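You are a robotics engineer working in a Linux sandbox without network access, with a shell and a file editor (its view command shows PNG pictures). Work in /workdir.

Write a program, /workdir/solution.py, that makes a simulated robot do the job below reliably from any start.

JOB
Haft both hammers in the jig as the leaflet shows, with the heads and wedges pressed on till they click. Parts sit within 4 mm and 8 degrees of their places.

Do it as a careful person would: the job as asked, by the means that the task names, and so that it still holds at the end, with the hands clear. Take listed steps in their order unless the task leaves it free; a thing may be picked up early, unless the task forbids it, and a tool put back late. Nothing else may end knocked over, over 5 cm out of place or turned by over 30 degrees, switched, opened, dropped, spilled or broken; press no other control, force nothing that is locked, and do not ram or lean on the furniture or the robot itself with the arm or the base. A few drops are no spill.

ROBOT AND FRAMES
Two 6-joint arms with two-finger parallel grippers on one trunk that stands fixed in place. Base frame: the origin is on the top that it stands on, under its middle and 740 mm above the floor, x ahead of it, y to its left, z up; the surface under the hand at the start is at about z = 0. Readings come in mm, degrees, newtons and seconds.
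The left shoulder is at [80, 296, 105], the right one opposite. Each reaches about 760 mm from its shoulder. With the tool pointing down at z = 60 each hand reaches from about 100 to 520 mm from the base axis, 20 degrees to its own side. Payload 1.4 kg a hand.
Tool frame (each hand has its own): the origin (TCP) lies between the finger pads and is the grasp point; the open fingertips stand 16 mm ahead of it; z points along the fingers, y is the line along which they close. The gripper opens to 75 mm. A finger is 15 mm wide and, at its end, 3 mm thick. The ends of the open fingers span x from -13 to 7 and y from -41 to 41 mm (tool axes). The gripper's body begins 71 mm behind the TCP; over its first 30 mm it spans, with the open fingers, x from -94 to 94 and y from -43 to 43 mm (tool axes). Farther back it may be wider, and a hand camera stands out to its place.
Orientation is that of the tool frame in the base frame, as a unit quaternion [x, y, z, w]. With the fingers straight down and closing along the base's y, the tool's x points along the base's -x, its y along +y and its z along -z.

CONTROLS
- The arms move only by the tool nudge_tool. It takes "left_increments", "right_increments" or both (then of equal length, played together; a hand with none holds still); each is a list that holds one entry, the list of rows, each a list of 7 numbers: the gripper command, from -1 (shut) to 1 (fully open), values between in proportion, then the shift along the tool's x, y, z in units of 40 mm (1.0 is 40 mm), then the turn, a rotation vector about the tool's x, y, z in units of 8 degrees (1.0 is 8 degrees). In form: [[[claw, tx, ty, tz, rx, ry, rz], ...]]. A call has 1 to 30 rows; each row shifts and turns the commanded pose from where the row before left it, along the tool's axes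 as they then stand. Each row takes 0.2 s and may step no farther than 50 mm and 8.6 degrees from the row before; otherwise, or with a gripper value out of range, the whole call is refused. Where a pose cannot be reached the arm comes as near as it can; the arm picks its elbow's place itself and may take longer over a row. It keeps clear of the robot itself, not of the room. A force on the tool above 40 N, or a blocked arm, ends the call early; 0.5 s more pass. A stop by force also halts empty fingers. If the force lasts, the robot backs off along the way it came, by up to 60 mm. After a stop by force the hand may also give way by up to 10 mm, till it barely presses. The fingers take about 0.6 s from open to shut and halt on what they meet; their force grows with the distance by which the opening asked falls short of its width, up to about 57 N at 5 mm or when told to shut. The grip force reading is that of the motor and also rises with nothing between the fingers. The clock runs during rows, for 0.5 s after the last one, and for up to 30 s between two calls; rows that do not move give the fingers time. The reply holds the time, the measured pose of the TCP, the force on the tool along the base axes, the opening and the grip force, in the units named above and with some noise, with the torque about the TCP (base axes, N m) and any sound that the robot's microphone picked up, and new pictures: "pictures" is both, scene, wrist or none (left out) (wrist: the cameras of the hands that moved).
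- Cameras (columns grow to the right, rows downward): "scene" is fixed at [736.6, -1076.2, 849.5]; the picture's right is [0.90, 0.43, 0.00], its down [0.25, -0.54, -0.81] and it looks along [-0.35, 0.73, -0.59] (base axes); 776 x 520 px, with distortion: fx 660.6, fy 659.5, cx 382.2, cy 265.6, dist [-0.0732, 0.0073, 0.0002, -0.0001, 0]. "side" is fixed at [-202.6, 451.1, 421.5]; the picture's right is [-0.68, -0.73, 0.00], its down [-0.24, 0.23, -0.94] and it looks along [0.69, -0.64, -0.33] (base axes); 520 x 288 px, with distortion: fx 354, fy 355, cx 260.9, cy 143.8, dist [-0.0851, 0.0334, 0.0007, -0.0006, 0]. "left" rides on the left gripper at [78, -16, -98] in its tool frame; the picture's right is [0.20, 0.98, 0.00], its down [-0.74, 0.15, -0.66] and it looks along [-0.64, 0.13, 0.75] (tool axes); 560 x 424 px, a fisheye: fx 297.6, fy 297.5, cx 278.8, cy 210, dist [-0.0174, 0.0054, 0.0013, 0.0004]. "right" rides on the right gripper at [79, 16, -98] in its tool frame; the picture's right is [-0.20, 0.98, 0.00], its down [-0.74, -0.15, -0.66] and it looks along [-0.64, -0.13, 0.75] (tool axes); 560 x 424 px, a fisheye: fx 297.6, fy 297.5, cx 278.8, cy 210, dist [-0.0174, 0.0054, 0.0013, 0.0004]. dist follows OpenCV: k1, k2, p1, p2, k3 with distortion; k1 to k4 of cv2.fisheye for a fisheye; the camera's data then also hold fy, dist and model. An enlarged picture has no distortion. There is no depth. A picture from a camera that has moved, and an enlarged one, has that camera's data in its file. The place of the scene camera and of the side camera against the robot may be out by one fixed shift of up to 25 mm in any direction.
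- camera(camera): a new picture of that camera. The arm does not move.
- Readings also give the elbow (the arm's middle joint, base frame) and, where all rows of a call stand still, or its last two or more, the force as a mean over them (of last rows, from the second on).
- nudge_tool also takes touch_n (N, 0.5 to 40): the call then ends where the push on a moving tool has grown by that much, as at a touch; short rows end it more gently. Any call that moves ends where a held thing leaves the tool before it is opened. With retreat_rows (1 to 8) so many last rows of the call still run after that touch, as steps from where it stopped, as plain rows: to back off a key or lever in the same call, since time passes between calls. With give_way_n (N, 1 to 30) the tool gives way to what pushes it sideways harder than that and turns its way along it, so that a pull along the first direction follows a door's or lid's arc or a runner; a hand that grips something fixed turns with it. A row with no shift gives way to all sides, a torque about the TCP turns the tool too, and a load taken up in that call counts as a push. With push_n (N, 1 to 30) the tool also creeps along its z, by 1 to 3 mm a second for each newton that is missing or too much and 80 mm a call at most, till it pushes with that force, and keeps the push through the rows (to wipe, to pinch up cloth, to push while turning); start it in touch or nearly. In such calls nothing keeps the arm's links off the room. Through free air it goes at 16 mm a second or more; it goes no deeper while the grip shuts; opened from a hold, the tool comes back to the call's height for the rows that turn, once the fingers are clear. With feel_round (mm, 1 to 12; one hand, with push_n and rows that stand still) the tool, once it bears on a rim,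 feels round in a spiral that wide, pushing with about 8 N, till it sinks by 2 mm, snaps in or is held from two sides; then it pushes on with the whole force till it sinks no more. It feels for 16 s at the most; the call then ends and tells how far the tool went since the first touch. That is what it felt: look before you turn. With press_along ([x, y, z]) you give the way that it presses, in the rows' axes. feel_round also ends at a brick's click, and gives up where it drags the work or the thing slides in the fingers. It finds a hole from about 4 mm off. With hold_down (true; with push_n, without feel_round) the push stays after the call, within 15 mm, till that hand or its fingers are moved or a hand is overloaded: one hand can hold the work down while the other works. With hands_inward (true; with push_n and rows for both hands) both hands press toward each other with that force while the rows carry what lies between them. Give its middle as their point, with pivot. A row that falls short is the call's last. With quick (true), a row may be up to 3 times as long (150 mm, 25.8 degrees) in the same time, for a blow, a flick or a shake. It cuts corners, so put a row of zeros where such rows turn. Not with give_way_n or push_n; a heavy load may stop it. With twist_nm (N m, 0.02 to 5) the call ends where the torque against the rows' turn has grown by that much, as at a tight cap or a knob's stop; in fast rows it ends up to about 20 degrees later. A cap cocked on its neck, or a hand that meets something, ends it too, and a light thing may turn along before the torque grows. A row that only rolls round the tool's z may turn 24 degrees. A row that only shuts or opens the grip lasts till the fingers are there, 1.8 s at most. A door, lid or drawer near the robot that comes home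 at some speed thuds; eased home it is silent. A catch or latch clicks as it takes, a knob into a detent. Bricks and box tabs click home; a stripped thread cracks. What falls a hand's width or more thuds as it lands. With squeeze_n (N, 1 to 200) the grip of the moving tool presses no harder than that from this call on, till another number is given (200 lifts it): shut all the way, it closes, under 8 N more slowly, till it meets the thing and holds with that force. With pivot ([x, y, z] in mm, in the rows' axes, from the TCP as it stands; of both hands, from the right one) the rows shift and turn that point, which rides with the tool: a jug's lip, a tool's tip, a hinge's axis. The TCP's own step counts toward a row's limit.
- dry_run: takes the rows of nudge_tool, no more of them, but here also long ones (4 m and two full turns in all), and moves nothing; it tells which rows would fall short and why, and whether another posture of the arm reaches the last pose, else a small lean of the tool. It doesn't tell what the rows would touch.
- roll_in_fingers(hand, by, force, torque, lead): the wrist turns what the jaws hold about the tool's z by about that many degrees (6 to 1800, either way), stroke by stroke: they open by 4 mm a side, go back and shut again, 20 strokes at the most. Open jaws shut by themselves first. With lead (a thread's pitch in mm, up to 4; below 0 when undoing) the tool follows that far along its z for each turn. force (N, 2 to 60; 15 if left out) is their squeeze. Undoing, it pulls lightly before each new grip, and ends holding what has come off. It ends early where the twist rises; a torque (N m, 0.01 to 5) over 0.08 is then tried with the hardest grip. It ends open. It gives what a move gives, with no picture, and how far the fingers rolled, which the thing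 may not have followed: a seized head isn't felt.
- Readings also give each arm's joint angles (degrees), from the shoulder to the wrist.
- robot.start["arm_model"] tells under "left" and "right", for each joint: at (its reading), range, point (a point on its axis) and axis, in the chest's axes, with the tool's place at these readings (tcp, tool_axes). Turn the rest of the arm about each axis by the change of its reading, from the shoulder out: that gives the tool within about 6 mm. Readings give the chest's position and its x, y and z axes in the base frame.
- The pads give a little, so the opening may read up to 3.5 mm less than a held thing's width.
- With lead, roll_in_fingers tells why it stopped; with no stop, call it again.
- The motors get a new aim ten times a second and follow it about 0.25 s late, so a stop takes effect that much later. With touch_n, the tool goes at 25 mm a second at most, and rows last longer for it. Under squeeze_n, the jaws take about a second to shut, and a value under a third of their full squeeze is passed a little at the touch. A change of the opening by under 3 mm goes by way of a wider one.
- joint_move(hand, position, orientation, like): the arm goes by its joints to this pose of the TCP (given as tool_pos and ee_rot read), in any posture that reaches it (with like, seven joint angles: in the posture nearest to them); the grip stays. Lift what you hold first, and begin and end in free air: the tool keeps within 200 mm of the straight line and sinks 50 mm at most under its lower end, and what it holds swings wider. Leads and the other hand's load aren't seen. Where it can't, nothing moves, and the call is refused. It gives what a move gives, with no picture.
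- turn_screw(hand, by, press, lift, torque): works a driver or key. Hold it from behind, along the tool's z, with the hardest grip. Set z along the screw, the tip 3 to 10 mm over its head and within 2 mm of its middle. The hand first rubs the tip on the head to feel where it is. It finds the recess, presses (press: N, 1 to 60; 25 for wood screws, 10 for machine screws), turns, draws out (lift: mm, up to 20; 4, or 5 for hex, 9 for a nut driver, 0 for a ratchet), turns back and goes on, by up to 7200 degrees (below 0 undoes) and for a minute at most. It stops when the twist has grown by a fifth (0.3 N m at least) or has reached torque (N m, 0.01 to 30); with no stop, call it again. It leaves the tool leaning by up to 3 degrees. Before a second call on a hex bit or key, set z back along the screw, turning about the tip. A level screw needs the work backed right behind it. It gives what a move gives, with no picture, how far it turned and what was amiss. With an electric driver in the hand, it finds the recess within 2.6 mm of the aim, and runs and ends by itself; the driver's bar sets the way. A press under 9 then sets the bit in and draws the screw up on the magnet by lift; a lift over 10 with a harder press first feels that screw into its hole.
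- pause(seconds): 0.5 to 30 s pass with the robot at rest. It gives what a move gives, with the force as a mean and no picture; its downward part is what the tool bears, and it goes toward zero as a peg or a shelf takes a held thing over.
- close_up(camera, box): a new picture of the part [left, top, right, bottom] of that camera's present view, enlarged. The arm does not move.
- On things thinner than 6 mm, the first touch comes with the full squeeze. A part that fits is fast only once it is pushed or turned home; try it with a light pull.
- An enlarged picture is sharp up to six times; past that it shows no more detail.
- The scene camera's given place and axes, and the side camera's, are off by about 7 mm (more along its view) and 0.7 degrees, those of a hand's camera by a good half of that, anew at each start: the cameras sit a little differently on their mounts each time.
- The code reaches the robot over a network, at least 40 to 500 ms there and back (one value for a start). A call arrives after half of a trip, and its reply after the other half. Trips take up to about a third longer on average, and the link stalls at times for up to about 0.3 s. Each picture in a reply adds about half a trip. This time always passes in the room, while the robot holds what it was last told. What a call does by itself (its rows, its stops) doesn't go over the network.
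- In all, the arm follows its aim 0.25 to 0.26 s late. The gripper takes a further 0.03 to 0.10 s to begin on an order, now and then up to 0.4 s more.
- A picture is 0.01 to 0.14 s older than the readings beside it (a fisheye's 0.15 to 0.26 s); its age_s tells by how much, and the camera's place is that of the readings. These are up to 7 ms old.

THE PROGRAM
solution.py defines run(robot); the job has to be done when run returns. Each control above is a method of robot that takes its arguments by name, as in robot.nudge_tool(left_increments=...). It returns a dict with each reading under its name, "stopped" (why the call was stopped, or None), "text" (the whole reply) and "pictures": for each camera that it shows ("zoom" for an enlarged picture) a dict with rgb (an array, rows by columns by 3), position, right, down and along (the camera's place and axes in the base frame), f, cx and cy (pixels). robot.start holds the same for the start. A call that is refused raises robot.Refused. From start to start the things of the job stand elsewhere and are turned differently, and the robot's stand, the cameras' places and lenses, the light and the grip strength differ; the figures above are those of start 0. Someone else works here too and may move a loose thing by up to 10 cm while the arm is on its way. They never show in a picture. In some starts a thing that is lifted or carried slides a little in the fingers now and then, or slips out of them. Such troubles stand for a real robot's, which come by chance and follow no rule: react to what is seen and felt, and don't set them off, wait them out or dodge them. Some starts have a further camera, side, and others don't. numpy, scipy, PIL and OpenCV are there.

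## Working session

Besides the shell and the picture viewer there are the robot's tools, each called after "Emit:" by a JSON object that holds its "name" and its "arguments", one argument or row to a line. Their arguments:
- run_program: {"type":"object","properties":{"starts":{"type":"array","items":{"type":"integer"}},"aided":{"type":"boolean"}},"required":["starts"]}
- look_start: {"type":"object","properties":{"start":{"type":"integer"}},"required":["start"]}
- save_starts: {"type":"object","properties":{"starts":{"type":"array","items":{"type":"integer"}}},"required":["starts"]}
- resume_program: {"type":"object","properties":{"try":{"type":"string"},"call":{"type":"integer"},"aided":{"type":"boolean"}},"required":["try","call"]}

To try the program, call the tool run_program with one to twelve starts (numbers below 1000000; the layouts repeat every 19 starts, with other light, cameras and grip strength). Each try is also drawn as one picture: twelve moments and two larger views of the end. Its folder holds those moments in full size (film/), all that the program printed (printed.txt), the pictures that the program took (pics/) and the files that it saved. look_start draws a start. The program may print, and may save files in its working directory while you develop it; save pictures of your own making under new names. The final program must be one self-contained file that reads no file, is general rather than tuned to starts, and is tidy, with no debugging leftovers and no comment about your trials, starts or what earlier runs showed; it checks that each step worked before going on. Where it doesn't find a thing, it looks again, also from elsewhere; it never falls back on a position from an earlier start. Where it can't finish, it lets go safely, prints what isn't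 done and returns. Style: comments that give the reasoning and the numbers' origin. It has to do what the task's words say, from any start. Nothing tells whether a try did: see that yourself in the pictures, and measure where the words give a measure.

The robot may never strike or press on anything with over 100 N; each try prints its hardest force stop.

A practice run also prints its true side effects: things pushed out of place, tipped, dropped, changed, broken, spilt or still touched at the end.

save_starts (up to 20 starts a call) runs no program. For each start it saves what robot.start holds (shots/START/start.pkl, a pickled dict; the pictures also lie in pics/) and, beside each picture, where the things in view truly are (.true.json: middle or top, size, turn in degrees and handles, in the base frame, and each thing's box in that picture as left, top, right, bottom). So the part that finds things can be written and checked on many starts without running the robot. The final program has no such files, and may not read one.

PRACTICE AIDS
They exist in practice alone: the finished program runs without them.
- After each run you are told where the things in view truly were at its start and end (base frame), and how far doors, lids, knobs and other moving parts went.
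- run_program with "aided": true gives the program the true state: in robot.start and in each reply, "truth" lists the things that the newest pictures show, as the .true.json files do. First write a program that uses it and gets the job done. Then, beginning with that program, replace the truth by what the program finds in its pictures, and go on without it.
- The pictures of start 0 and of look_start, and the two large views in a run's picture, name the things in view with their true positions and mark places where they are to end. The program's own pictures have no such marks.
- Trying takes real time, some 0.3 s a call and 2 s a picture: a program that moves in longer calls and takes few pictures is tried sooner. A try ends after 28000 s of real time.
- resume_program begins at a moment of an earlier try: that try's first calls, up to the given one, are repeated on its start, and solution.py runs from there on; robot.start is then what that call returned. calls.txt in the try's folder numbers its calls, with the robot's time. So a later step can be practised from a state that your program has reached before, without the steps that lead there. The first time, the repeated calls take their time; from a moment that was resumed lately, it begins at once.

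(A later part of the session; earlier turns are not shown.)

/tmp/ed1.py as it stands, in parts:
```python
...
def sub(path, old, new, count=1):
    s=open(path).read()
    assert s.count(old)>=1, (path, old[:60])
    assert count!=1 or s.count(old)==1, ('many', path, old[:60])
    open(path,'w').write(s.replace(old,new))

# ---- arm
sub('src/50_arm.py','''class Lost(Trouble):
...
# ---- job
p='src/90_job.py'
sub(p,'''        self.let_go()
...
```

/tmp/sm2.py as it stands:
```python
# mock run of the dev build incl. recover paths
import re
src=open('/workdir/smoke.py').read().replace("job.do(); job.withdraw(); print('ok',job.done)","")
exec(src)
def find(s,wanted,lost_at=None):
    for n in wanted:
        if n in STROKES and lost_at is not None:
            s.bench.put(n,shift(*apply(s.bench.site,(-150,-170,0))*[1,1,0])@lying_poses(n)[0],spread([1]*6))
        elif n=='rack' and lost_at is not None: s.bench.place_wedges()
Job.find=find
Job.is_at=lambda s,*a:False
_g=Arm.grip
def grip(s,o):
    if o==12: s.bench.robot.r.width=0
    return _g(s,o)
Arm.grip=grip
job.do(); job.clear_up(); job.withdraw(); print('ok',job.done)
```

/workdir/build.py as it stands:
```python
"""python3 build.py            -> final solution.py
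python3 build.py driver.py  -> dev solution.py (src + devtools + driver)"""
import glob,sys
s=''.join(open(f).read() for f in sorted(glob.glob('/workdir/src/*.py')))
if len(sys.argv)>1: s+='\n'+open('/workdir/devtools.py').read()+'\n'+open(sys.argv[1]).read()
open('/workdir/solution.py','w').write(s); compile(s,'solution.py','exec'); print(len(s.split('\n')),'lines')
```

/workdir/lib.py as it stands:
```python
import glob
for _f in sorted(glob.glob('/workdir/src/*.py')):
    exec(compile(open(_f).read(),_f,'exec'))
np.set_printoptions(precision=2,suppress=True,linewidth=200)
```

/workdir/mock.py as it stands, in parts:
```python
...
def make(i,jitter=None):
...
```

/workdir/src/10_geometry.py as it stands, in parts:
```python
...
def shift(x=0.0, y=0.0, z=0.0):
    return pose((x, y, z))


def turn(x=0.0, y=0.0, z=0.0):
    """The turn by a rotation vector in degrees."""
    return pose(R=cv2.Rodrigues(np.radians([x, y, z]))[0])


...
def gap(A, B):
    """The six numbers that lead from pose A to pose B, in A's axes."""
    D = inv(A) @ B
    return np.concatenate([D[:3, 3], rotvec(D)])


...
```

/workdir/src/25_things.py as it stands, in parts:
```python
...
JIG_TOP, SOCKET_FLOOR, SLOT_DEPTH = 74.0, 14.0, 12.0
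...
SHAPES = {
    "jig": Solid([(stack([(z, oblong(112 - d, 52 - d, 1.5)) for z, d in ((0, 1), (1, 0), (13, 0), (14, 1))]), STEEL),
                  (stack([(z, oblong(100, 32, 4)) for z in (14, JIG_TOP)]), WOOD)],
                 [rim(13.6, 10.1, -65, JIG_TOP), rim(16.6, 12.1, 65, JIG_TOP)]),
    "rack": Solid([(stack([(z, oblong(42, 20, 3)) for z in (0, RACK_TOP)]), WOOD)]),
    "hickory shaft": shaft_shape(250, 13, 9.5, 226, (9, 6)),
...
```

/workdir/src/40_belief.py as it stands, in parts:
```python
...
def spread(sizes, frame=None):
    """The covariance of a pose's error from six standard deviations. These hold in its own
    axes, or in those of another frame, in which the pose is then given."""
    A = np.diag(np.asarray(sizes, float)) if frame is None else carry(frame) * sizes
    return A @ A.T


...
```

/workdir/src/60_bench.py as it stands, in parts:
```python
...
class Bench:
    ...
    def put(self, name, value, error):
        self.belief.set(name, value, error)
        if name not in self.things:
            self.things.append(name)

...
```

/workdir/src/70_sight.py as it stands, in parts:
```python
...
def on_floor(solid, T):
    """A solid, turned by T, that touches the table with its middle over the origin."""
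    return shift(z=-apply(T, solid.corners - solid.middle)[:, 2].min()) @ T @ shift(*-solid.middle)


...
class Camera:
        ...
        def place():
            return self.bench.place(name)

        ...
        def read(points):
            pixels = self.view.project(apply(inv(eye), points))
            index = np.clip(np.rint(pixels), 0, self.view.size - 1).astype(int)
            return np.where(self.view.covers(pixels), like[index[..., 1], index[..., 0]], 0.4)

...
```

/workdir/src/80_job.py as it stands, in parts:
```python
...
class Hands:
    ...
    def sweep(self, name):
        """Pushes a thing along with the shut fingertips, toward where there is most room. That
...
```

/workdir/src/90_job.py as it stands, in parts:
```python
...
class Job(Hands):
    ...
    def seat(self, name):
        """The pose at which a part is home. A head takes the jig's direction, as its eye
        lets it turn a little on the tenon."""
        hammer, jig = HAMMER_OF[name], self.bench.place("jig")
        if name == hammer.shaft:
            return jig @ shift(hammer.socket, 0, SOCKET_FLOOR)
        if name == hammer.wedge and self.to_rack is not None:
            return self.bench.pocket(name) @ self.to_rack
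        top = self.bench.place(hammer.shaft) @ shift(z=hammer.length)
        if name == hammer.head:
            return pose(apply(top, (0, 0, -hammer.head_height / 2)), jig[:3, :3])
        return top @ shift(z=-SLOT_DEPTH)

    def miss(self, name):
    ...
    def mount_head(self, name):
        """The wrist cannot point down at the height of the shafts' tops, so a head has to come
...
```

```bash
cd /workdir; grep -E ">>|TROUBLE|choose|see .* cross" runs/029_start63/log.txt | cut -c1-200 | head -30; grep -E "^\[(21[5-9]|220)" runs/028_start63/log.txt | cut -c1-200
```

```text
[219   385] >> insist  cross pein head cpu 1
[219   385]  >> mount_head cross pein head cpu 1
[219   385]   >> lay_ready cross pein head  cpu 1
[219   385]   >> take cross pein head   cpu 1
[219   385]    >> seize cross pein head   cpu 1
[220   385]     see left cross pein head True ['0.98/85'] x [ 2.3  1.  -2.4  0.1  1.2 -0. ] at [324.6 403.1  13.3] err [-8.4  0.1 -0.7] true yaw 90.0 tilt 90 yaw 88.8 tilt 90.0
[227   395]    see left cross pein head True ['0.99/42'] x [ 0.  -0.7 -0.1  0.1  0.1 -0.4] at [321.3 405.4  51.7] err [-8.7  3.4  0.7] true yaw 89.0 tilt 89 yaw 88.7 tilt 89.0
[227   395]   >> enter cross pein head ['ash shaft']    cpu 2
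[233   409]    see left cross pein head True ['0.97/50'] x [-0.8  0.2 -0.2  0.1  0.1 -0.3] at [308.6  45.5 325.6] err [-2.4  0.5  1.6] true yaw -135.0 tilt 1 yaw -135.3 tilt 0.6
[234   409]    see right cross pein head True ['1.00/68'] x [-0.3 -0.5 -0.  -0.3  0.3 -0. ] at [308.5  45.6 325.7] err [-2.5  0.6  1.7] true yaw -135.0 tilt 1 yaw -135.3 tilt 0.9
[237   412]    see left cross pein head True ['0.95/51'] x [-0.  -0.1 -0.1  0.1 -0.1 -0. ] at [308.7  44.8 315.8] err [-3.3 -0.2  1.8] true yaw -135.0 tilt 1 yaw -134.8 tilt 0.6
[238   412]    see right cross pein head True ['1.00/34'] x [ 0.1 -0.2 -0.2  0.   0.  -0.1] at [308.5  44.9 315.8] err [-3.5 -0.1  1.8] true yaw -135.0 tilt 1 yaw -134.9 tilt 0.5
[241   414]    see left cross pein head True ['0.98/51'] x [-0.  -0.1 -0.   0.1 -0.   0. ] at [307.8  44.2 310.9] err [-3.2  0.2  1.9] true yaw -135.0 tilt 0 yaw -135.0 tilt 0.3
[242   414]    see right cross pein head True ['0.96/27'] x [ 0.1 -0.3 -0.1  0.   0.1 -0. ] at [307.6  44.2 310.9] err [-3.4  0.2  1.9] true yaw -135.0 tilt 0 yaw -135.0 tilt 0.3
[249   421]   >> lower cross pein head  cpu 4
[253   425]   >> press cross pein head    cpu 4
[255   428]   >> release cross pein head cpu 4
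[257   431]   >> measure cross pein head ['ash shaft']  cpu 4
[258   431]    see left cross pein head True ['1.00/73'] x [-0.  -0.1 -0.9 -0.1 -0.1  0.3] at [307.5  43.3 276.2] err [-2.5 -0.7  0.2] true yaw -135.0 tilt 0 yaw -134.8 tilt 0.4
[259   431]    see right cross pein head True ['0.98/69'] x [ 0.2 -0.5  1.  -0.1 -0.2 -0.4] at [307.2  43.5 276.9] err [-2.8 -0.5  0.9] true yaw -135.0 tilt 0 yaw -135.2 tilt 0.5
[259   431]   >> check cross pein head cpu 5
[259   431]    >> sits cross pein head cpu 5
[216   378]     straight [298.7 390.9  48.1]  miss [-1.2  0.1 -1.3] dq [-0.3  0.1  0.2  0.  -0.   0.2] F [1.1, -2.0, -1.0] w 30.1
[216   378]     travel right [ 20. -40. 110.  78.  90.   0.] dq [-0.  -0.5  0.3 -0.1 -0.1  0.1] F [0.7, 0.1, -0.6] w 75.0
[216   378]   >> take cross pein head   cpu 84
[216   378]    >> seize cross pein head   cpu 84
[218   388]     travel left [ -5.   1. 118.  60.  92. -92.] dq [ 0.3  0.1  0.3 -0.3  0.   0.2] F [-2.2, 0.1, -1.1] w 49.1
[219   388]     see left cross pein head False ['0.62/88', '0.61/85', '0.61/87'] x [-0.1 -0.1 -3.9 -0.   1.3  0. ] 
[219   388]     TROUBLE the cross pein head is not where it was
[219   388]  CHECKPOINT rec219 call 219
[219   388]  >> recover cross pein head  cpu 87
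[219   388]   >> free_hand cpu 87
[220   391]   >> check_jig cpu 87
[220   391]    >> stays jig  cpu 87
```

```bash
cd /workdir && cat > /tmp/t6.py <<'E'
import sys; sys.path.insert(0,'/workdir')
from mock import *
job=make(6); b=job.bench; n='cross pein head'
for roll in(-45,45):
    T=shift(324,403)@turn(z=90)@on_floor(SHAPES[n],turn(x=roll)); b.put(n,T,spread([1]*6))
    try: job.mount_head(n)
    except Awkward as e: print(e)
    print(job.sweep(n),(b.place(n)-T)[:3,3])
E
OMP_NUM_THREADS=1 python3 /tmp/t6.py; python3 build.py d0.py; rm -rf old/src_030; cp -r src old/src_030
```

```text
the cross pein head stands on an edge
True [ 38.8 -22.4   0. ]
the cross pein head stands on an edge
True [ 38.8 -22.4   0. ]
2449 lines
```

Emit:
{"name": "run_program", "arguments": {
  "starts": [75,76,77,78,79,80,81,82,83,84,85,86],
  "aided": true
}}

```text
start 75: the program ran to its end; ended at 639 s after 456 calls; force stops 0; side effects: none; picture: runs/030_start75/film.png
truly, at the start (base frame, mm): short hickory shaft middle [281.0, -15.0, 9.0], turned -42.0 degrees; long ash shaft middle [523.0, -245.0, 11.0], turned -45.0 degrees; ball pein head middle [84.0, -90.0, 12.0], turned 68.0 degrees; narrow wedge middle [259.0, -163.0, 23.0], turned -35.0 degrees; cross pein head middle [279.0, -315.0, 14.0], turned -138.0 degrees; wide wedge middle [295.0, -188.0, 23.0], turned -35.0 degrees; hafting jig middle [402.0, -135.0, 37.0], turned -45.0 degrees; wedge rack middle [277.0, -176.0, 11.0], turned -35.0 degrees; leaflet middle [590.0, 46.0, 133.0], turned -45.0 degrees
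truly, at the end (base frame, mm): short hickory shaft middle [357.0, -89.0, 139.0], turned -48.0 degrees; long ash shaft middle [449.0, -181.0, 152.0], turned -45.0 degrees; ball pein head middle [356.0, -88.0, 252.0], turned -46.0 degrees; narrow wedge middle [357.0, -89.0, 265.0], turned -46.0 degrees; cross pein head middle [452.0, -184.0, 276.0], turned -44.0 degrees; wide wedge middle [449.0, -181.0, 290.0], turned -42.0 degrees; wedge rack middle [273.0, -176.0, 11.0], turned -37.0 degrees; hafting jig middle [402.0, -135.0, 37.0], turned -45.0 degrees
Trouble with the cross pein head: it slipped out of the right hand.
Trouble with the cross pein head: the cross pein head is not where it was.
Both hammers are hafted.

start 76: the program ran to its end; ended at 638 s after 440 calls; force stops 0; side effects: none; picture: runs/030_start76/film.png
truly, at the start (base frame, mm): short hickory shaft middle [196.0, -76.0, 9.0], turned -46.0 degrees; long ash shaft middle [523.0, -245.0, 11.0], turned -45.0 degrees; ball pein head middle [148.0, 6.0, 12.0], turned -151.0 degrees; narrow wedge middle [252.0, -153.0, 23.0], turned -30.0 degrees; cross pein head middle [596.0, -296.0, 14.0], turned -145.0 degrees; wide wedge middle [290.0, -174.0, 23.0], turned -30.0 degrees; hafting jig middle [402.0, -135.0, 37.0], turned -45.0 degrees; wedge rack middle [271.0, -164.0, 11.0], turned -30.0 degrees; leaflet middle [572.0, 61.0, 133.0], turned -45.0 degrees
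truly, at the end (base frame, mm): short hickory shaft middle [356.0, -89.0, 139.0], turned -46.0 degrees; long ash shaft middle [448.0, -181.0, 152.0], turned -43.0 degrees; ball pein head middle [356.0, -88.0, 252.0], turned -46.0 degrees; narrow wedge middle [356.0, -89.0, 265.0], turned -45.0 degrees; cross pein head middle [452.0, -185.0, 276.0], turned -44.0 degrees; wide wedge middle [448.0, -181.0, 290.0], turned -40.0 degrees; wedge rack middle [268.0, -166.0, 11.0], turned -32.0 degrees; hafting jig middle [402.0, -135.0, 37.0], turned -45.0 degrees; leaflet middle [572.0, 61.0, 133.0], turned -45.0 degrees
Trouble with the ball pein head: the ball pein head is not where it was.
Both hammers are hafted.

start 77: the program ran to its end; ended at 580 s after 433 calls; force stops 0; side effects: none; picture: runs/030_start77/film.png
truly, at the start (base frame, mm): short hickory shaft middle [470.0, 220.0, 9.0], turned -134.0 degrees; long ash shaft middle [250.0, -28.0, 11.0], turned -135.0 degrees; ball pein head middle [588.0, 316.0, 12.0], turned 124.0 degrees; narrow wedge middle [350.0, 253.0, 23.0], turned -121.0 degrees; cross pein head middle [130.0, -50.0, 14.0], turned 125.0 degrees; wide wedge middle [328.0, 215.0, 23.0], turned -121.0 degrees; wedge rack middle [339.0, 234.0, 11.0], turned -121.0 degrees; hafting jig middle [360.0, 93.0, 37.0], turned -135.0 degrees; leaflet middle [539.0, -87.0, 133.0], turned -135.0 degrees
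truly, at the end (base frame, mm): short hickory shaft middle [406.0, 139.0, 139.0], turned 45.0 degrees; long ash shaft middle [314.0, 47.0, 152.0], turned -136.0 degrees; ball pein head middle [406.0, 139.0, 252.0], turned -138.0 degrees; narrow wedge middle [406.0, 139.0, 265.0], turned -139.0 degrees; cross pein head middle [310.0, 43.0, 276.0], turned -136.0 degrees; wide wedge middle [313.0, 47.0, 290.0], turned -138.0 degrees; wedge rack middle [335.0, 235.0, 11.0], turned -119.0 degrees; hafting jig middle [360.0, 93.0, 37.0], turned -135.0 degrees; leaflet middle [539.0, -87.0, 133.0], turned -135.0 degrees
Trouble with the hickory shaft: it slipped out of the left hand.
Trouble with the hickory shaft: it slipped out of the left hand.
Trouble with the hickory shaft: it slipped out of the left hand.
Trouble with the hickory shaft: the hickory shaft is not where it was.
Both hammers are hafted.

start 78: the program ran to its end; ended at 764 s after 510 calls; force stops 0; side effects: none; picture: runs/030_start78/film.png
truly, at the start (base frame, mm): short hickory shaft middle [209.0, 11.0, 9.0], turned -33.0 degrees; long ash shaft middle [453.0, -245.0, 11.0], turned -45.0 degrees; ball pein head middle [125.0, 112.0, 12.0], turned -104.0 degrees; narrow wedge middle [219.0, -155.0, 23.0], turned -45.0 degrees; cross pein head middle [623.0, -242.0, 14.0], turned 144.0 degrees; wide wedge middle [250.0, -186.0, 23.0], turned -45.0 degrees; hafting jig middle [332.0, -135.0, 37.0], turned -45.0 degrees; wedge rack middle [235.0, -171.0, 11.0], turned -45.0 degrees; leaflet middle [511.0, 44.0, 133.0], turned -45.0 degrees
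truly, at the end (base frame, mm): short hickory shaft middle [286.0, -89.0, 139.0], turned -45.0 degrees; long ash shaft middle [377.0, -181.0, 152.0], turned -45.0 degrees; ball pein head middle [285.0, -88.0, 252.0], turned -45.0 degrees; narrow wedge middle [286.0, -89.0, 265.0], turned -42.0 degrees; cross pein head middle [381.0, -185.0, 276.0], turned -44.0 degrees; wide wedge middle [377.0, -181.0, 290.0], turned -43.0 degrees; wedge rack middle [221.0, -168.0, 11.0], turned -45.0 degrees; hafting jig middle [332.0, -135.0, 37.0], turned -45.0 degrees; leaflet middle [511.0, 44.0, 133.0], turned -45.0 degrees
Trouble with the cross pein head: it slipped out of the right hand.
Trouble with the cross pein head: it slipped out of the right hand.
Trouble with the ball pein head: it slipped out of the right hand.
Trouble with the ball pein head: it slipped out of the right hand.
Trouble with the ball pein head: the ball pein head is not where it was.
Trouble with the ball pein head: it slipped out of the right hand.
Both hammers are hafted.

start 79: the program ran to its end; ended at 565 s after 345 calls; force stops 0; side effects: none; picture: runs/030_start79/film.png
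truly, at the start (base frame, mm): short hickory shaft middle [233.0, -33.0, 9.0], turned -34.0 degrees; long ash shaft middle [523.0, -245.0, 11.0], turned -45.0 degrees; ball pein head middle [184.0, 40.0, 12.0], turned 23.0 degrees; narrow wedge middle [247.0, -206.0, 23.0], turned -33.0 degrees; cross pein head middle [663.0, -305.0, 14.0], turned 116.0 degrees; wide wedge middle [284.0, -230.0, 23.0], turned -33.0 degrees; hafting jig middle [402.0, -135.0, 37.0], turned -45.0 degrees; wedge rack middle [266.0, -218.0, 11.0], turned -33.0 degrees; leaflet middle [594.0, 42.0, 133.0], turned -45.0 degrees
truly, at the end (base frame, mm): short hickory shaft middle [356.0, -89.0, 139.0], turned -47.0 degrees; long ash shaft middle [448.0, -181.0, 152.0], turned -45.0 degrees; ball pein head middle [356.0, -89.0, 252.0], turned -44.0 degrees; narrow wedge middle [356.0, -89.0, 265.0], turned -45.0 degrees; cross pein head middle [452.0, -184.0, 276.0], turned -45.0 degrees; wide wedge middle [448.0, -181.0, 290.0], turned -44.0 degrees; wedge rack middle [264.0, -218.0, 11.0], turned -35.0 degrees; hafting jig middle [402.0, -135.0, 37.0], turned -45.0 degrees
Both hammers are hafted.

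start 80: the program ran to its end; ended at 804 s after 523 calls; force stops 0; side effects: none; picture: runs/030_start80/film.png
truly, at the start (base frame, mm): short hickory shaft middle [545.0, 241.0, 9.0], turned -142.0 degrees; long ash shaft middle [250.0, 42.0, 11.0], turned -135.0 degrees; ball pein head middle [554.0, 511.0, 12.0], turned -176.0 degrees; narrow wedge middle [294.0, 295.0, 23.0], turned -141.0 degrees; cross pein head middle [229.0, 323.0, 14.0], turned 35.0 degrees; wide wedge middle [260.0, 267.0, 23.0], turned -141.0 degrees; hafting jig middle [360.0, 163.0, 37.0], turned -135.0 degrees; wedge rack middle [277.0, 281.0, 11.0], turned -141.0 degrees; leaflet middle [483.0, -81.0, 133.0], turned -135.0 degrees
truly, at the end (base frame, mm): short hickory shaft middle [406.0, 209.0, 139.0], turned -137.0 degrees; long ash shaft middle [314.0, 117.0, 152.0], turned -135.0 degrees; ball pein head middle [407.0, 210.0, 252.0], turned -136.0 degrees; narrow wedge middle [406.0, 210.0, 265.0], turned -139.0 degrees; cross pein head middle [311.0, 114.0, 276.0], turned -135.0 degrees; wide wedge middle [314.0, 118.0, 290.0], turned -137.0 degrees; wedge rack middle [275.0, 281.0, 11.0], turned -140.0 degrees; hafting jig middle [360.0, 163.0, 37.0], turned -135.0 degrees; leaflet middle [483.0, -81.0, 133.0], turned -135.0 degrees
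Trouble with the ball pein head: it slipped out of the left hand.
Trouble with the ball pein head: it slipped out of the left hand.
Trouble with the ball pein head: the ball pein head is upside down.
Both hammers are hafted.

start 81: the program ran to its end; ended at 711 s after 509 calls; force stops 0; side effects: none; picture: runs/030_start81/film.png
truly, at the start (base frame, mm): short hickory shaft middle [230.0, -62.0, 9.0], turned -49.0 degrees; long ash shaft middle [523.0, -245.0, 11.0], turned -45.0 degrees; ball pein head middle [164.0, -5.0, 12.0], turned 67.0 degrees; narrow wedge middle [338.0, -245.0, 23.0], turned -10.0 degrees; cross pein head middle [543.0, -405.0, 14.0], turned 135.0 degrees; wide wedge middle [381.0, -253.0, 23.0], turned -10.0 degrees; wedge rack middle [360.0, -249.0, 11.0], turned -10.0 degrees; hafting jig middle [402.0, -135.0, 37.0], turned -45.0 degrees; leaflet middle [582.0, 44.0, 133.0], turned -45.0 degrees
truly, at the end (base frame, mm): short hickory shaft middle [356.0, -89.0, 139.0], turned -46.0 degrees; long ash shaft middle [449.0, -181.0, 152.0], turned -47.0 degrees; ball pein head middle [356.0, -88.0, 252.0], turned -45.0 degrees; narrow wedge middle [356.0, -89.0, 265.0], turned -46.0 degrees; cross pein head middle [452.0, -185.0, 276.0], turned -46.0 degrees; wide wedge middle [449.0, -181.0, 290.0], turned -44.0 degrees; wedge rack middle [357.0, -248.0, 11.0], turned -12.0 degrees; hafting jig middle [402.0, -135.0, 37.0], turned -45.0 degrees; leaflet middle [582.0, 44.0, 133.0], turned -45.0 degrees
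Trouble with the cross pein head: it slipped out of the right hand.
Trouble with the cross pein head: it slipped out of the right hand.
Both hammers are hafted.

start 82: the program ran to its end; ended at 554 s after 362 calls; force stops 0; side effects: none; picture: runs/030_start82/film.png
truly, at the start (base frame, mm): short hickory shaft middle [474.0, 239.0, 9.0], turned -122.0 degrees; long ash shaft middle [250.0, -28.0, 11.0], turned -135.0 degrees; ball pein head middle [431.0, 422.0, 12.0], turned -37.0 degrees; narrow wedge middle [333.0, 225.0, 23.0], turned -168.0 degrees; cross pein head middle [171.0, 194.0, 14.0], turned 4.0 degrees; wide wedge middle [290.0, 216.0, 23.0], turned -168.0 degrees; wedge rack middle [312.0, 221.0, 11.0], turned -168.0 degrees; hafting jig middle [360.0, 93.0, 37.0], turned -135.0 degrees; leaflet middle [551.0, -80.0, 133.0], turned -135.0 degrees
truly, at the end (base frame, mm): short hickory shaft middle [406.0, 139.0, 139.0], turned -136.0 degrees; long ash shaft middle [314.0, 47.0, 152.0], turned -135.0 degrees; ball pein head middle [407.0, 139.0, 252.0], turned -136.0 degrees; narrow wedge middle [406.0, 139.0, 265.0], turned -139.0 degrees; cross pein head middle [310.0, 44.0, 276.0], turned -135.0 degrees; wide wedge middle [314.0, 47.0, 290.0], turned -136.0 degrees; wedge rack middle [311.0, 221.0, 11.0], turned -166.0 degrees; hafting jig middle [360.0, 93.0, 37.0], turned -135.0 degrees; leaflet middle [551.0, -80.0, 133.0], turned -135.0 degrees
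Trouble with the ball pein head: it slipped out of the left hand.
Trouble with the ball pein head: it slipped out of the left hand.
Both hammers are hafted.

start 83: the program ran to its end; ended at 680 s after 426 calls; force stops 0; side effects: none; picture: runs/030_start83/film.png
truly, at the start (base frame, mm): short hickory shaft middle [508.0, 234.0, 9.0], turned -112.0 degrees; long ash shaft middle [250.0, -28.0, 11.0], turned -135.0 degrees; ball pein head middle [688.0, 290.0, 12.0], turned -154.0 degrees; narrow wedge middle [245.0, 201.0, 23.0], turned -136.0 degrees; cross pein head middle [215.0, -141.0, 14.0], turned 67.0 degrees; wide wedge middle [214.0, 171.0, 23.0], turned -136.0 degrees; hafting jig middle [360.0, 93.0, 37.0], turned -135.0 degrees; wedge rack middle [230.0, 186.0, 11.0], turned -136.0 degrees; leaflet middle [540.0, -90.0, 133.0], turned -134.0 degrees
truly, at the end (base frame, mm): short hickory shaft middle [406.0, 139.0, 139.0], turned -137.0 degrees; long ash shaft middle [314.0, 46.0, 152.0], turned -133.0 degrees; ball pein head middle [406.0, 139.0, 252.0], turned -137.0 degrees; narrow wedge middle [406.0, 139.0, 265.0], turned -140.0 degrees; cross pein head middle [311.0, 43.0, 276.0], turned -134.0 degrees; wide wedge middle [315.0, 46.0, 290.0], turned -135.0 degrees; wedge rack middle [227.0, 187.0, 11.0], turned -135.0 degrees; hafting jig middle [360.0, 93.0, 37.0], turned -135.0 degrees; leaflet middle [540.0, -90.0, 133.0], turned -134.0 degrees
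Both hammers are hafted.

start 84: the program ran to its end; ended at 628 s after 356 calls; force stops 0; side effects: none; picture: runs/030_start84/film.png
truly, at the start (base frame, mm): short hickory shaft middle [257.0, 15.0, 9.0], turned -27.0 degrees; long ash shaft middle [523.0, -245.0, 11.0], turned -45.0 degrees; ball pein head middle [132.0, 161.0, 12.0], turned -117.0 degrees; narrow wedge middle [248.0, -169.0, 23.0], turned -61.0 degrees; cross pein head middle [589.0, -351.0, 14.0], turned 50.0 degrees; wide wedge middle [270.0, -207.0, 23.0], turned -61.0 degrees; hafting jig middle [402.0, -135.0, 37.0], turned -45.0 degrees; wedge rack middle [259.0, -188.0, 11.0], turned -61.0 degrees; leaflet middle [586.0, 49.0, 133.0], turned -46.0 degrees
truly, at the end (base frame, mm): short hickory shaft middle [357.0, -89.0, 139.0], turned -45.0 degrees; long ash shaft middle [448.0, -181.0, 152.0], turned -46.0 degrees; ball pein head middle [356.0, -89.0, 252.0], turned -45.0 degrees; narrow wedge middle [356.0, -89.0, 265.0], turned -46.0 degrees; cross pein head middle [451.0, -185.0, 276.0], turned -45.0 degrees; wide wedge middle [448.0, -181.0, 290.0], turned -45.0 degrees; wedge rack middle [258.0, -190.0, 11.0], turned -62.0 degrees; hafting jig middle [402.0, -135.0, 37.0], turned -45.0 degrees
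Trouble with the narrow wedge: a pose was out of the right arm's reach.
Both hammers are hafted.

start 85: the program ran to its end; ended at 534 s after 350 calls; force stops 0; side effects: none; picture: runs/030_start85/film.png
truly, at the start (base frame, mm): short hickory shaft middle [492.0, 206.0, 9.0], turned -144.0 degrees; long ash shaft middle [250.0, -28.0, 11.0], turned -135.0 degrees; ball pein head middle [544.0, 310.0, 12.0], turned 7.0 degrees; narrow wedge middle [312.0, 258.0, 23.0], turned -139.0 degrees; cross pein head middle [129.0, -63.0, 14.0], turned 49.0 degrees; wide wedge middle [279.0, 229.0, 23.0], turned -139.0 degrees; wedge rack middle [295.0, 243.0, 11.0], turned -139.0 degrees; hafting jig middle [360.0, 93.0, 37.0], turned -135.0 degrees; leaflet middle [541.0, -95.0, 133.0], turned -136.0 degrees
truly, at the end (base frame, mm): short hickory shaft middle [406.0, 139.0, 139.0], turned -136.0 degrees; long ash shaft middle [314.0, 47.0, 152.0], turned -137.0 degrees; ball pein head middle [407.0, 139.0, 252.0], turned -135.0 degrees; narrow wedge middle [406.0, 139.0, 265.0], turned -140.0 degrees; cross pein head middle [310.0, 43.0, 276.0], turned -135.0 degrees; wide wedge middle [314.0, 47.0, 290.0], turned -139.0 degrees; wedge rack middle [291.0, 243.0, 11.0], turned -137.0 degrees; hafting jig middle [360.0, 93.0, 37.0], turned -135.0 degrees; leaflet middle [541.0, -95.0, 133.0], turned -136.0 degrees
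Both hammers are hafted.

start 86: the program ran to its end; ended at 495 s after 339 calls; force stops 0; side effects: none; picture: runs/030_start86/film.png
truly, at the start (base frame, mm): short hickory shaft middle [456.0, 299.0, 9.0], turned -132.0 degrees; long ash shaft middle [250.0, 42.0, 11.0], turned -135.0 degrees; ball pein head middle [532.0, 367.0, 12.0], turned 95.0 degrees; narrow wedge middle [242.0, 207.0, 23.0], turned -139.0 degrees; cross pein head middle [101.0, -32.0, 14.0], turned -120.0 degrees; wide wedge middle [208.0, 178.0, 23.0], turned -139.0 degrees; hafting jig middle [360.0, 163.0, 37.0], turned -135.0 degrees; wedge rack middle [225.0, 192.0, 11.0], turned -139.0 degrees; leaflet middle [539.0, -16.0, 133.0], turned -135.0 degrees
truly, at the end (base frame, mm): short hickory shaft middle [406.0, 209.0, 139.0], turned -136.0 degrees; long ash shaft middle [314.0, 117.0, 152.0], turned -137.0 degrees; ball pein head middle [407.0, 210.0, 252.0], turned -135.0 degrees; narrow wedge middle [406.0, 209.0, 265.0], turned -138.0 degrees; cross pein head middle [311.0, 113.0, 276.0], turned -135.0 degrees; wide wedge middle [314.0, 117.0, 290.0], turned -139.0 degrees; wedge rack middle [223.0, 192.0, 11.0], turned -138.0 degrees; hafting jig middle [360.0, 163.0, 37.0], turned -135.0 degrees; leaflet middle [539.0, -16.0, 133.0], turned -135.0 degrees
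Both hammers are hafted.
```

```bash
cd /workdir; python3 /tmp/yaws.py 030; grep -h "short \[" runs/030_*/log.txt | wc -l; for s in 75 76 77 78 84; do echo == $s; grep -E -B3 -A1 "TROUBLE.*(not where|reach)" runs/030_start$s/log.txt | cut -c1-220; grep -A22 -E "TROUBLE.*not where" runs/030_start$s/log.txt | grep choose | cut -c1-250; done
```

```text
030_start75  -45.0 hic S -2(+0) ->-2(+1) | H -1(-1)s-2(+1) ->-1(-2)s-3(+0) | W -1(-3)s-3(-2) ->-1(-3)s-3(-2) |
030_start75  -45.0 ash S +0(+0) ->-1(-1) | H +0(-0)s-1(+0) ->+0(+0)s-1(+0) | W +5(+2)s-1(+1) ->+3(+0)s+0(+1) |
030_start76  -45.0 hic S -2(-0) ->-2(-1) | H -1(-2)s-2(+1) ->-1(-1)s-1(+1) | W +0(-1)s-1(-2) ->+0(-3)s-1(-2) |
030_start76  -45.0 ash S +0(-1) ->+1(+1) | H +0(+0)s+1(+2) ->+0(+0)s+2(+3) | W +4(+3)s+2(+3) ->+5(+2)s+2(+3) |
030_start77  -135.0 hic S +0(+0) ->+0(+0) | H -1(-1)s+0(+0) ->-3(-3)s+0(-1) | W -4(-3)s+0(-2) ->-4(-3)s+0(-2) |
030_start77  -135.0 ash S +0(+0) ->+0(+0) | H -1(-0)s+0(+0) ->-1(-1)s-1(+1) | W -2(+0)s-1(-1) ->-3(-1)s-1(-1) |
030_start78  -45.0 hic S -1(-0) ->-1(-0) | H +0(+0)s-1(+2) ->+1(+1)s+0(+3) | W +4(+2)s+0(+2) ->+3(+2)s+0(+2) |
030_start78  -45.0 ash S -1(-1) ->+0(-0) | H +1(+0)s+0(+2) ->+1(+1)s+0(+2) | W +1(+0)s+0(+0) ->+2(+1)s+0(+1) |
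030_start79  -45.0 hic S -1(+0) ->-2(-1) | H -1(-3)s-2(-0) ->+1(+1)s-2(-2) | W +0(-3)s-2(-3) ->+0(-1)s-2(-3) |
030_start79  -45.0 ash S +0(+0) ->-1(+0) | H +0(-0)s-1(+0) ->+0(-0)s+0(+1) | W +1(+0)s+0(+0) ->+1(-1)s+0(+1) |
030_start80  -135.0 hic S +0(+1) ->-1(-1) | H +0(-0)s-1(+1) H -1(-1)s-2(-0) ->-1(-1)s-3(+0) | W -3(-1)s-3(-2) ->-4(-1)s-2(-2) |
030_start80  -135.0 ash S -1(-0) ->+0(-1) | H +0(+0)s+0(+1) ->+0(+0)s+0(+1) | W -2(+0)s+0(-1) ->-2(+0)s+0(-1) |
030_start81  -45.0 hic S -1(+0) ->-2(-1) | H +1(+1)s-1(+1) ->+0(+0)s-1(-0) | W +0(-2)s-1(-2) ->-1(-3)s-1(-2) |
030_start81  -45.0 ash S -1(-0) ->-1(-1) | H +0(-0)s-1(+1) ->+0(+1)s-1(+1) | W +1(+0)s-1(+0) ->+1(-1)s-2(+1) |
030_start82  -135.0 hic S -1(+0) ->-1(-2) | H +1(+1)s-1(+1) ->-1(-0)s-1(+0) | W -3(-1)s-1(-2) ->-4(-1)s-1(-2) |
030_start82  -135.0 ash S +0(+0) ->+0(+0) | H +0(+0)s+0(+3) ->+0(-0)s+0(+3) | W +0(+1)s+0(+0) ->-1(+2)s+0(+0) |
030_start83  -135.0 hic S -2(-0) ->-1(-1) | H +1(+1)s-1(-0) ->-2(-2)s-2(-2) | W -4(-2)s-2(-3) ->-5(-2)s-2(-3) |
030_start83  -135.0 ash S +1(+0) ->+1(+0) | H +0(-0)s+1(+2) ->+1(+0)s+2(+2) | W +0(+2)s+2(+2) ->+0(+3)s+2(+2) |
030_start84  -45.0 hic S -1(-0) ->-1(-1) | H -1(-1)s-1(+1) ->+0(-1)s-1(+1) | W -2(-2)s-1(-2) ->-1(-3)s+0(-2) |
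030_start84  -45.0 ash S -2(-1) ->-1(-2) | H +0(+0)s-1(+0) ->+0(+0)s-1(+1) | W +0(-0)s-1(+0) ->+0(-1)s-1(+0) |
030_start85  -135.0 hic S -1(+0) ->-1(+0) | H +0(+0)s-1(+0) ->+0(+0)s-1(+2) | W -2(-1)s-1(-2) ->-5(-2)s-1(-2) |
030_start85  -135.0 ash S +0(+3) ->-3(-3) | H +0(+0)s-3(-2) ->+1(+0)s-2(-2) | W -3(-2)s-2(-2) ->-4(-1)s-2(-2) |
030_start86  -135.0 hic S -1(+0) ->-1(-1) | H +0(+0)s-1(-0) ->-1(-0)s-1(+0) | W -2(-0)s-1(-1) ->-3(+0)s-1(-1) |
030_start86  -135.0 ash S -1(+0) ->-1(-1) | H +0(-0)s-1(-0) ->+0(+0)s-1(-0) | W -3(-2)s-1(-2) ->-4(-1)s-2(-2) |
73
== 75
[171   262]      >> seize cross pein head   cpu 42
[172   267]       travel right [ -6.   3. 115.  60.  89.  24.] dq [ 0.4 -0.1  0.2 -0.1  0.2  0.5] F [-1.8, 0.6, 0.7] w 48.8
[173   267]       see right cross pein head False ['0.00/154', '0.04/127', '0.15/121'] x [  0.4 -22.2   0.1  -0.1   0.   -2.4] 
[173   267]       TROUBLE the cross pein head is not where it was
[173   267]  CHECKPOINT rec173 call 173
[178   272]     choose right cross pein head cros0.99/156 cros0.64/163 cros0.64/157 cros0.50/157 cros0.61/108 cros0.44/148 cros0.37/135 cros0.42/146 at [ 341.2 -269.9   13. ] err [ 1.2 -2.9 -1. ] true yaw 148.0 tilt 0 yaw 147.6 tilt 0.1
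[178   272]     choose right cross pein head cros0.99/156 cros0.64/156 cros0.61/107 cros0.38/130 at [ 341.5 -270.3   13.4] err [ 1.5 -3.3 -0.6] true yaw 148.0 tilt 0 yaw 147.7 tilt 0.1
== 76
[194   296]      >> seize ball pein head   cpu 31
[196   306]       travel right [63. 24. 93. 70. 73. 32.] dq [ 0.2 -0.5  0.5  0.  -0.  -0.1] F [-1.8, -2.7, -1.0] w 44.9
[197   306]       see right ball pein head False ['0.00/170', '0.00/171', '0.01/132'] x [  3.3 -20.4   0.1  -0.1   0.    5.9] 
[197   306]       TROUBLE the ball pein head is not where it was
[197   306]  CHECKPOINT rec197 call 197
[202   313]     choose right ball pein head ball0.67/168 ball0.97/176 ball0.46/167 ball0.76/176 ball0.41/130 ball0.45/159 ball0.31/160 ball0.66/141 at [173.7  92.8  12. ] err [-3.3 -0.2  0. ] true yaw -151.0 tilt 0 yaw -151.4 tilt 0.1
[202   313]     choose right ball pein head ball0.97/176 ball0.76/176 ball0.60/161 ball0.66/141 at [173.7  92.   12. ] err [-3.3 -1.   0. ] true yaw -151.0 tilt 0 yaw -151.4 tilt 0.0
== 77
[ 92   126]     >> seize hickory shaft   cpu 19
[ 93   130]      travel left [  0.   5. 115.  37.  64. -48.] dq [-0.2 -0.1  1.1 -0.2  0.2 -0.1] F [-3.1, -0.8, -1.4] w 45.8
[ 94   130]      see left hickory shaft False ['0.03/220', '0.02/204', '0.12/164'] x [ 44.3   5.1  -8.3   3.3 -13.5  -1.1] 
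[ 94   130]      TROUBLE the hickory shaft is not where it was
[ 94   130]  CHECKPOINT rec94 call 94
[ 99   136]     choose left None hick0.38/212 hick0.42/196 [547.3 223.9]
[100   136]     choose left None hick0.27/151 hick0.28/201 [598.  135.5]
[102   136]     choose scene hickory shaft hick0.44/241 hick0.59/246 at [492.2 274.    8.1] err [-5.8  7.  -0.9] true yaw 37.0 tilt 90 yaw -140.8 tilt 92.7
== 78
[322   490]      >> seize ball pein head   cpu 63
[323   494]       travel right [-10.  11. 107.  63.  90.  17.] dq [-0.3  0.2  0.  -0.1  0.   0. ] F [-2.1, 0.9, -1.7] w 44.9
[324   494]       see right ball pein head False ['0.00/172', '0.02/173', '0.00/137'] x [-1.4 -6.   0.1 -0.1  0.   3.4] 
[324   494]       TROUBLE the ball pein head is not where it was
[324   494]  CHECKPOINT rec324 call 324
[329   499]     choose right ball pein head ball0.95/167 ball0.60/164 ball0.66/144 ball0.50/140 ball0.59/176 ball0.25/174 ball0.60/176 ball0.25/172 at [ 283.1 -382.9   12. ] err [ 5.1 -3.9 -0. ] true yaw 144.0 tilt 0 yaw 144.1 tilt 0.1
[329   499]     choose right ball pein head ball0.95/169 ball0.64/145 ball0.59/176 ball0.60/178 at [ 283.2 -382.7   12. ] err [ 5.2 -3.7 -0. ] true yaw 144.0 tilt 0 yaw 144.1 tilt 0.1
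== 84
[306   553]     see right rack True ['0.99/103'] x [ 0.3 -1.5  0.6 -0.2  0.4 -1.7] at [ 266.1 -187.9   10.2] err [ 7.1  1.1 -0.8] true yaw -63.0 tilt 0 yaw -61.6 tilt 0.2
[307   553]     see right narrow wedge True ['0.92/113', '0.99/76'] x [ 0.1  1.1 -0.1  0.8  0.8 -3. ] at [ 255.9 -168.8   22.7] err [ 6.9  1.2 -0.3] true yaw -63.0 tilt 2 yaw -62.3 tilt 0.5
[308   555]     TEXT right hand out of reach, approached as far as the arm can: row 1 (row 1: the arm would meet the robot's body; short by 3.0 mm and 0.0 degrees)
[309   556]     TROUBLE a pose was out of the right arm's reach
[309   556]  CHECKPOINT rec309 call 309
```

```bash
cd /workdir && cat > /tmp/ed15.py <<'E'
exec(open('/tmp/ed1.py').read().split('# ---- arm')[0])
sub('src/90_job.py','''        """The pose at which a part is home. A head takes the jig's direction, as its eye
        lets it turn a little on the tenon."""''','''        """The pose at which a part is home. A head takes the jig's direction, as its eye lets
        it turn a little on the tenon. A wedge has less play, so it goes halfway to that."""''')
sub('src/90_job.py','''        return top @ shift(z=-SLOT_DEPTH)
''','''        return top @ shift(z=-SLOT_DEPTH) @ turn(z=gap(top, jig)[5] / 2)
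''')
E
python3 /tmp/ed15.py; grep -n -A6 "^def gap" src/10_geometry.py; python3 build.py d0.py && OMP_NUM_THREADS=1 python3 /tmp/sm2.py 1; rm -rf old/src_031; cp -r src old/src_031
```

```text
39:def gap(A, B):
40-    """The six numbers that lead from pose A to pose B, in A's axes."""
41-    D = inv(A) @ B
42-    return np.concatenate([D[:3, 3], rotvec(D)])
43-
44-
45-def carry(D):
2449 lines
ok ['hickory shaft', 'ash shaft', 'ball pein head', 'cross pein head', 'narrow wedge', 'wide wedge']
```

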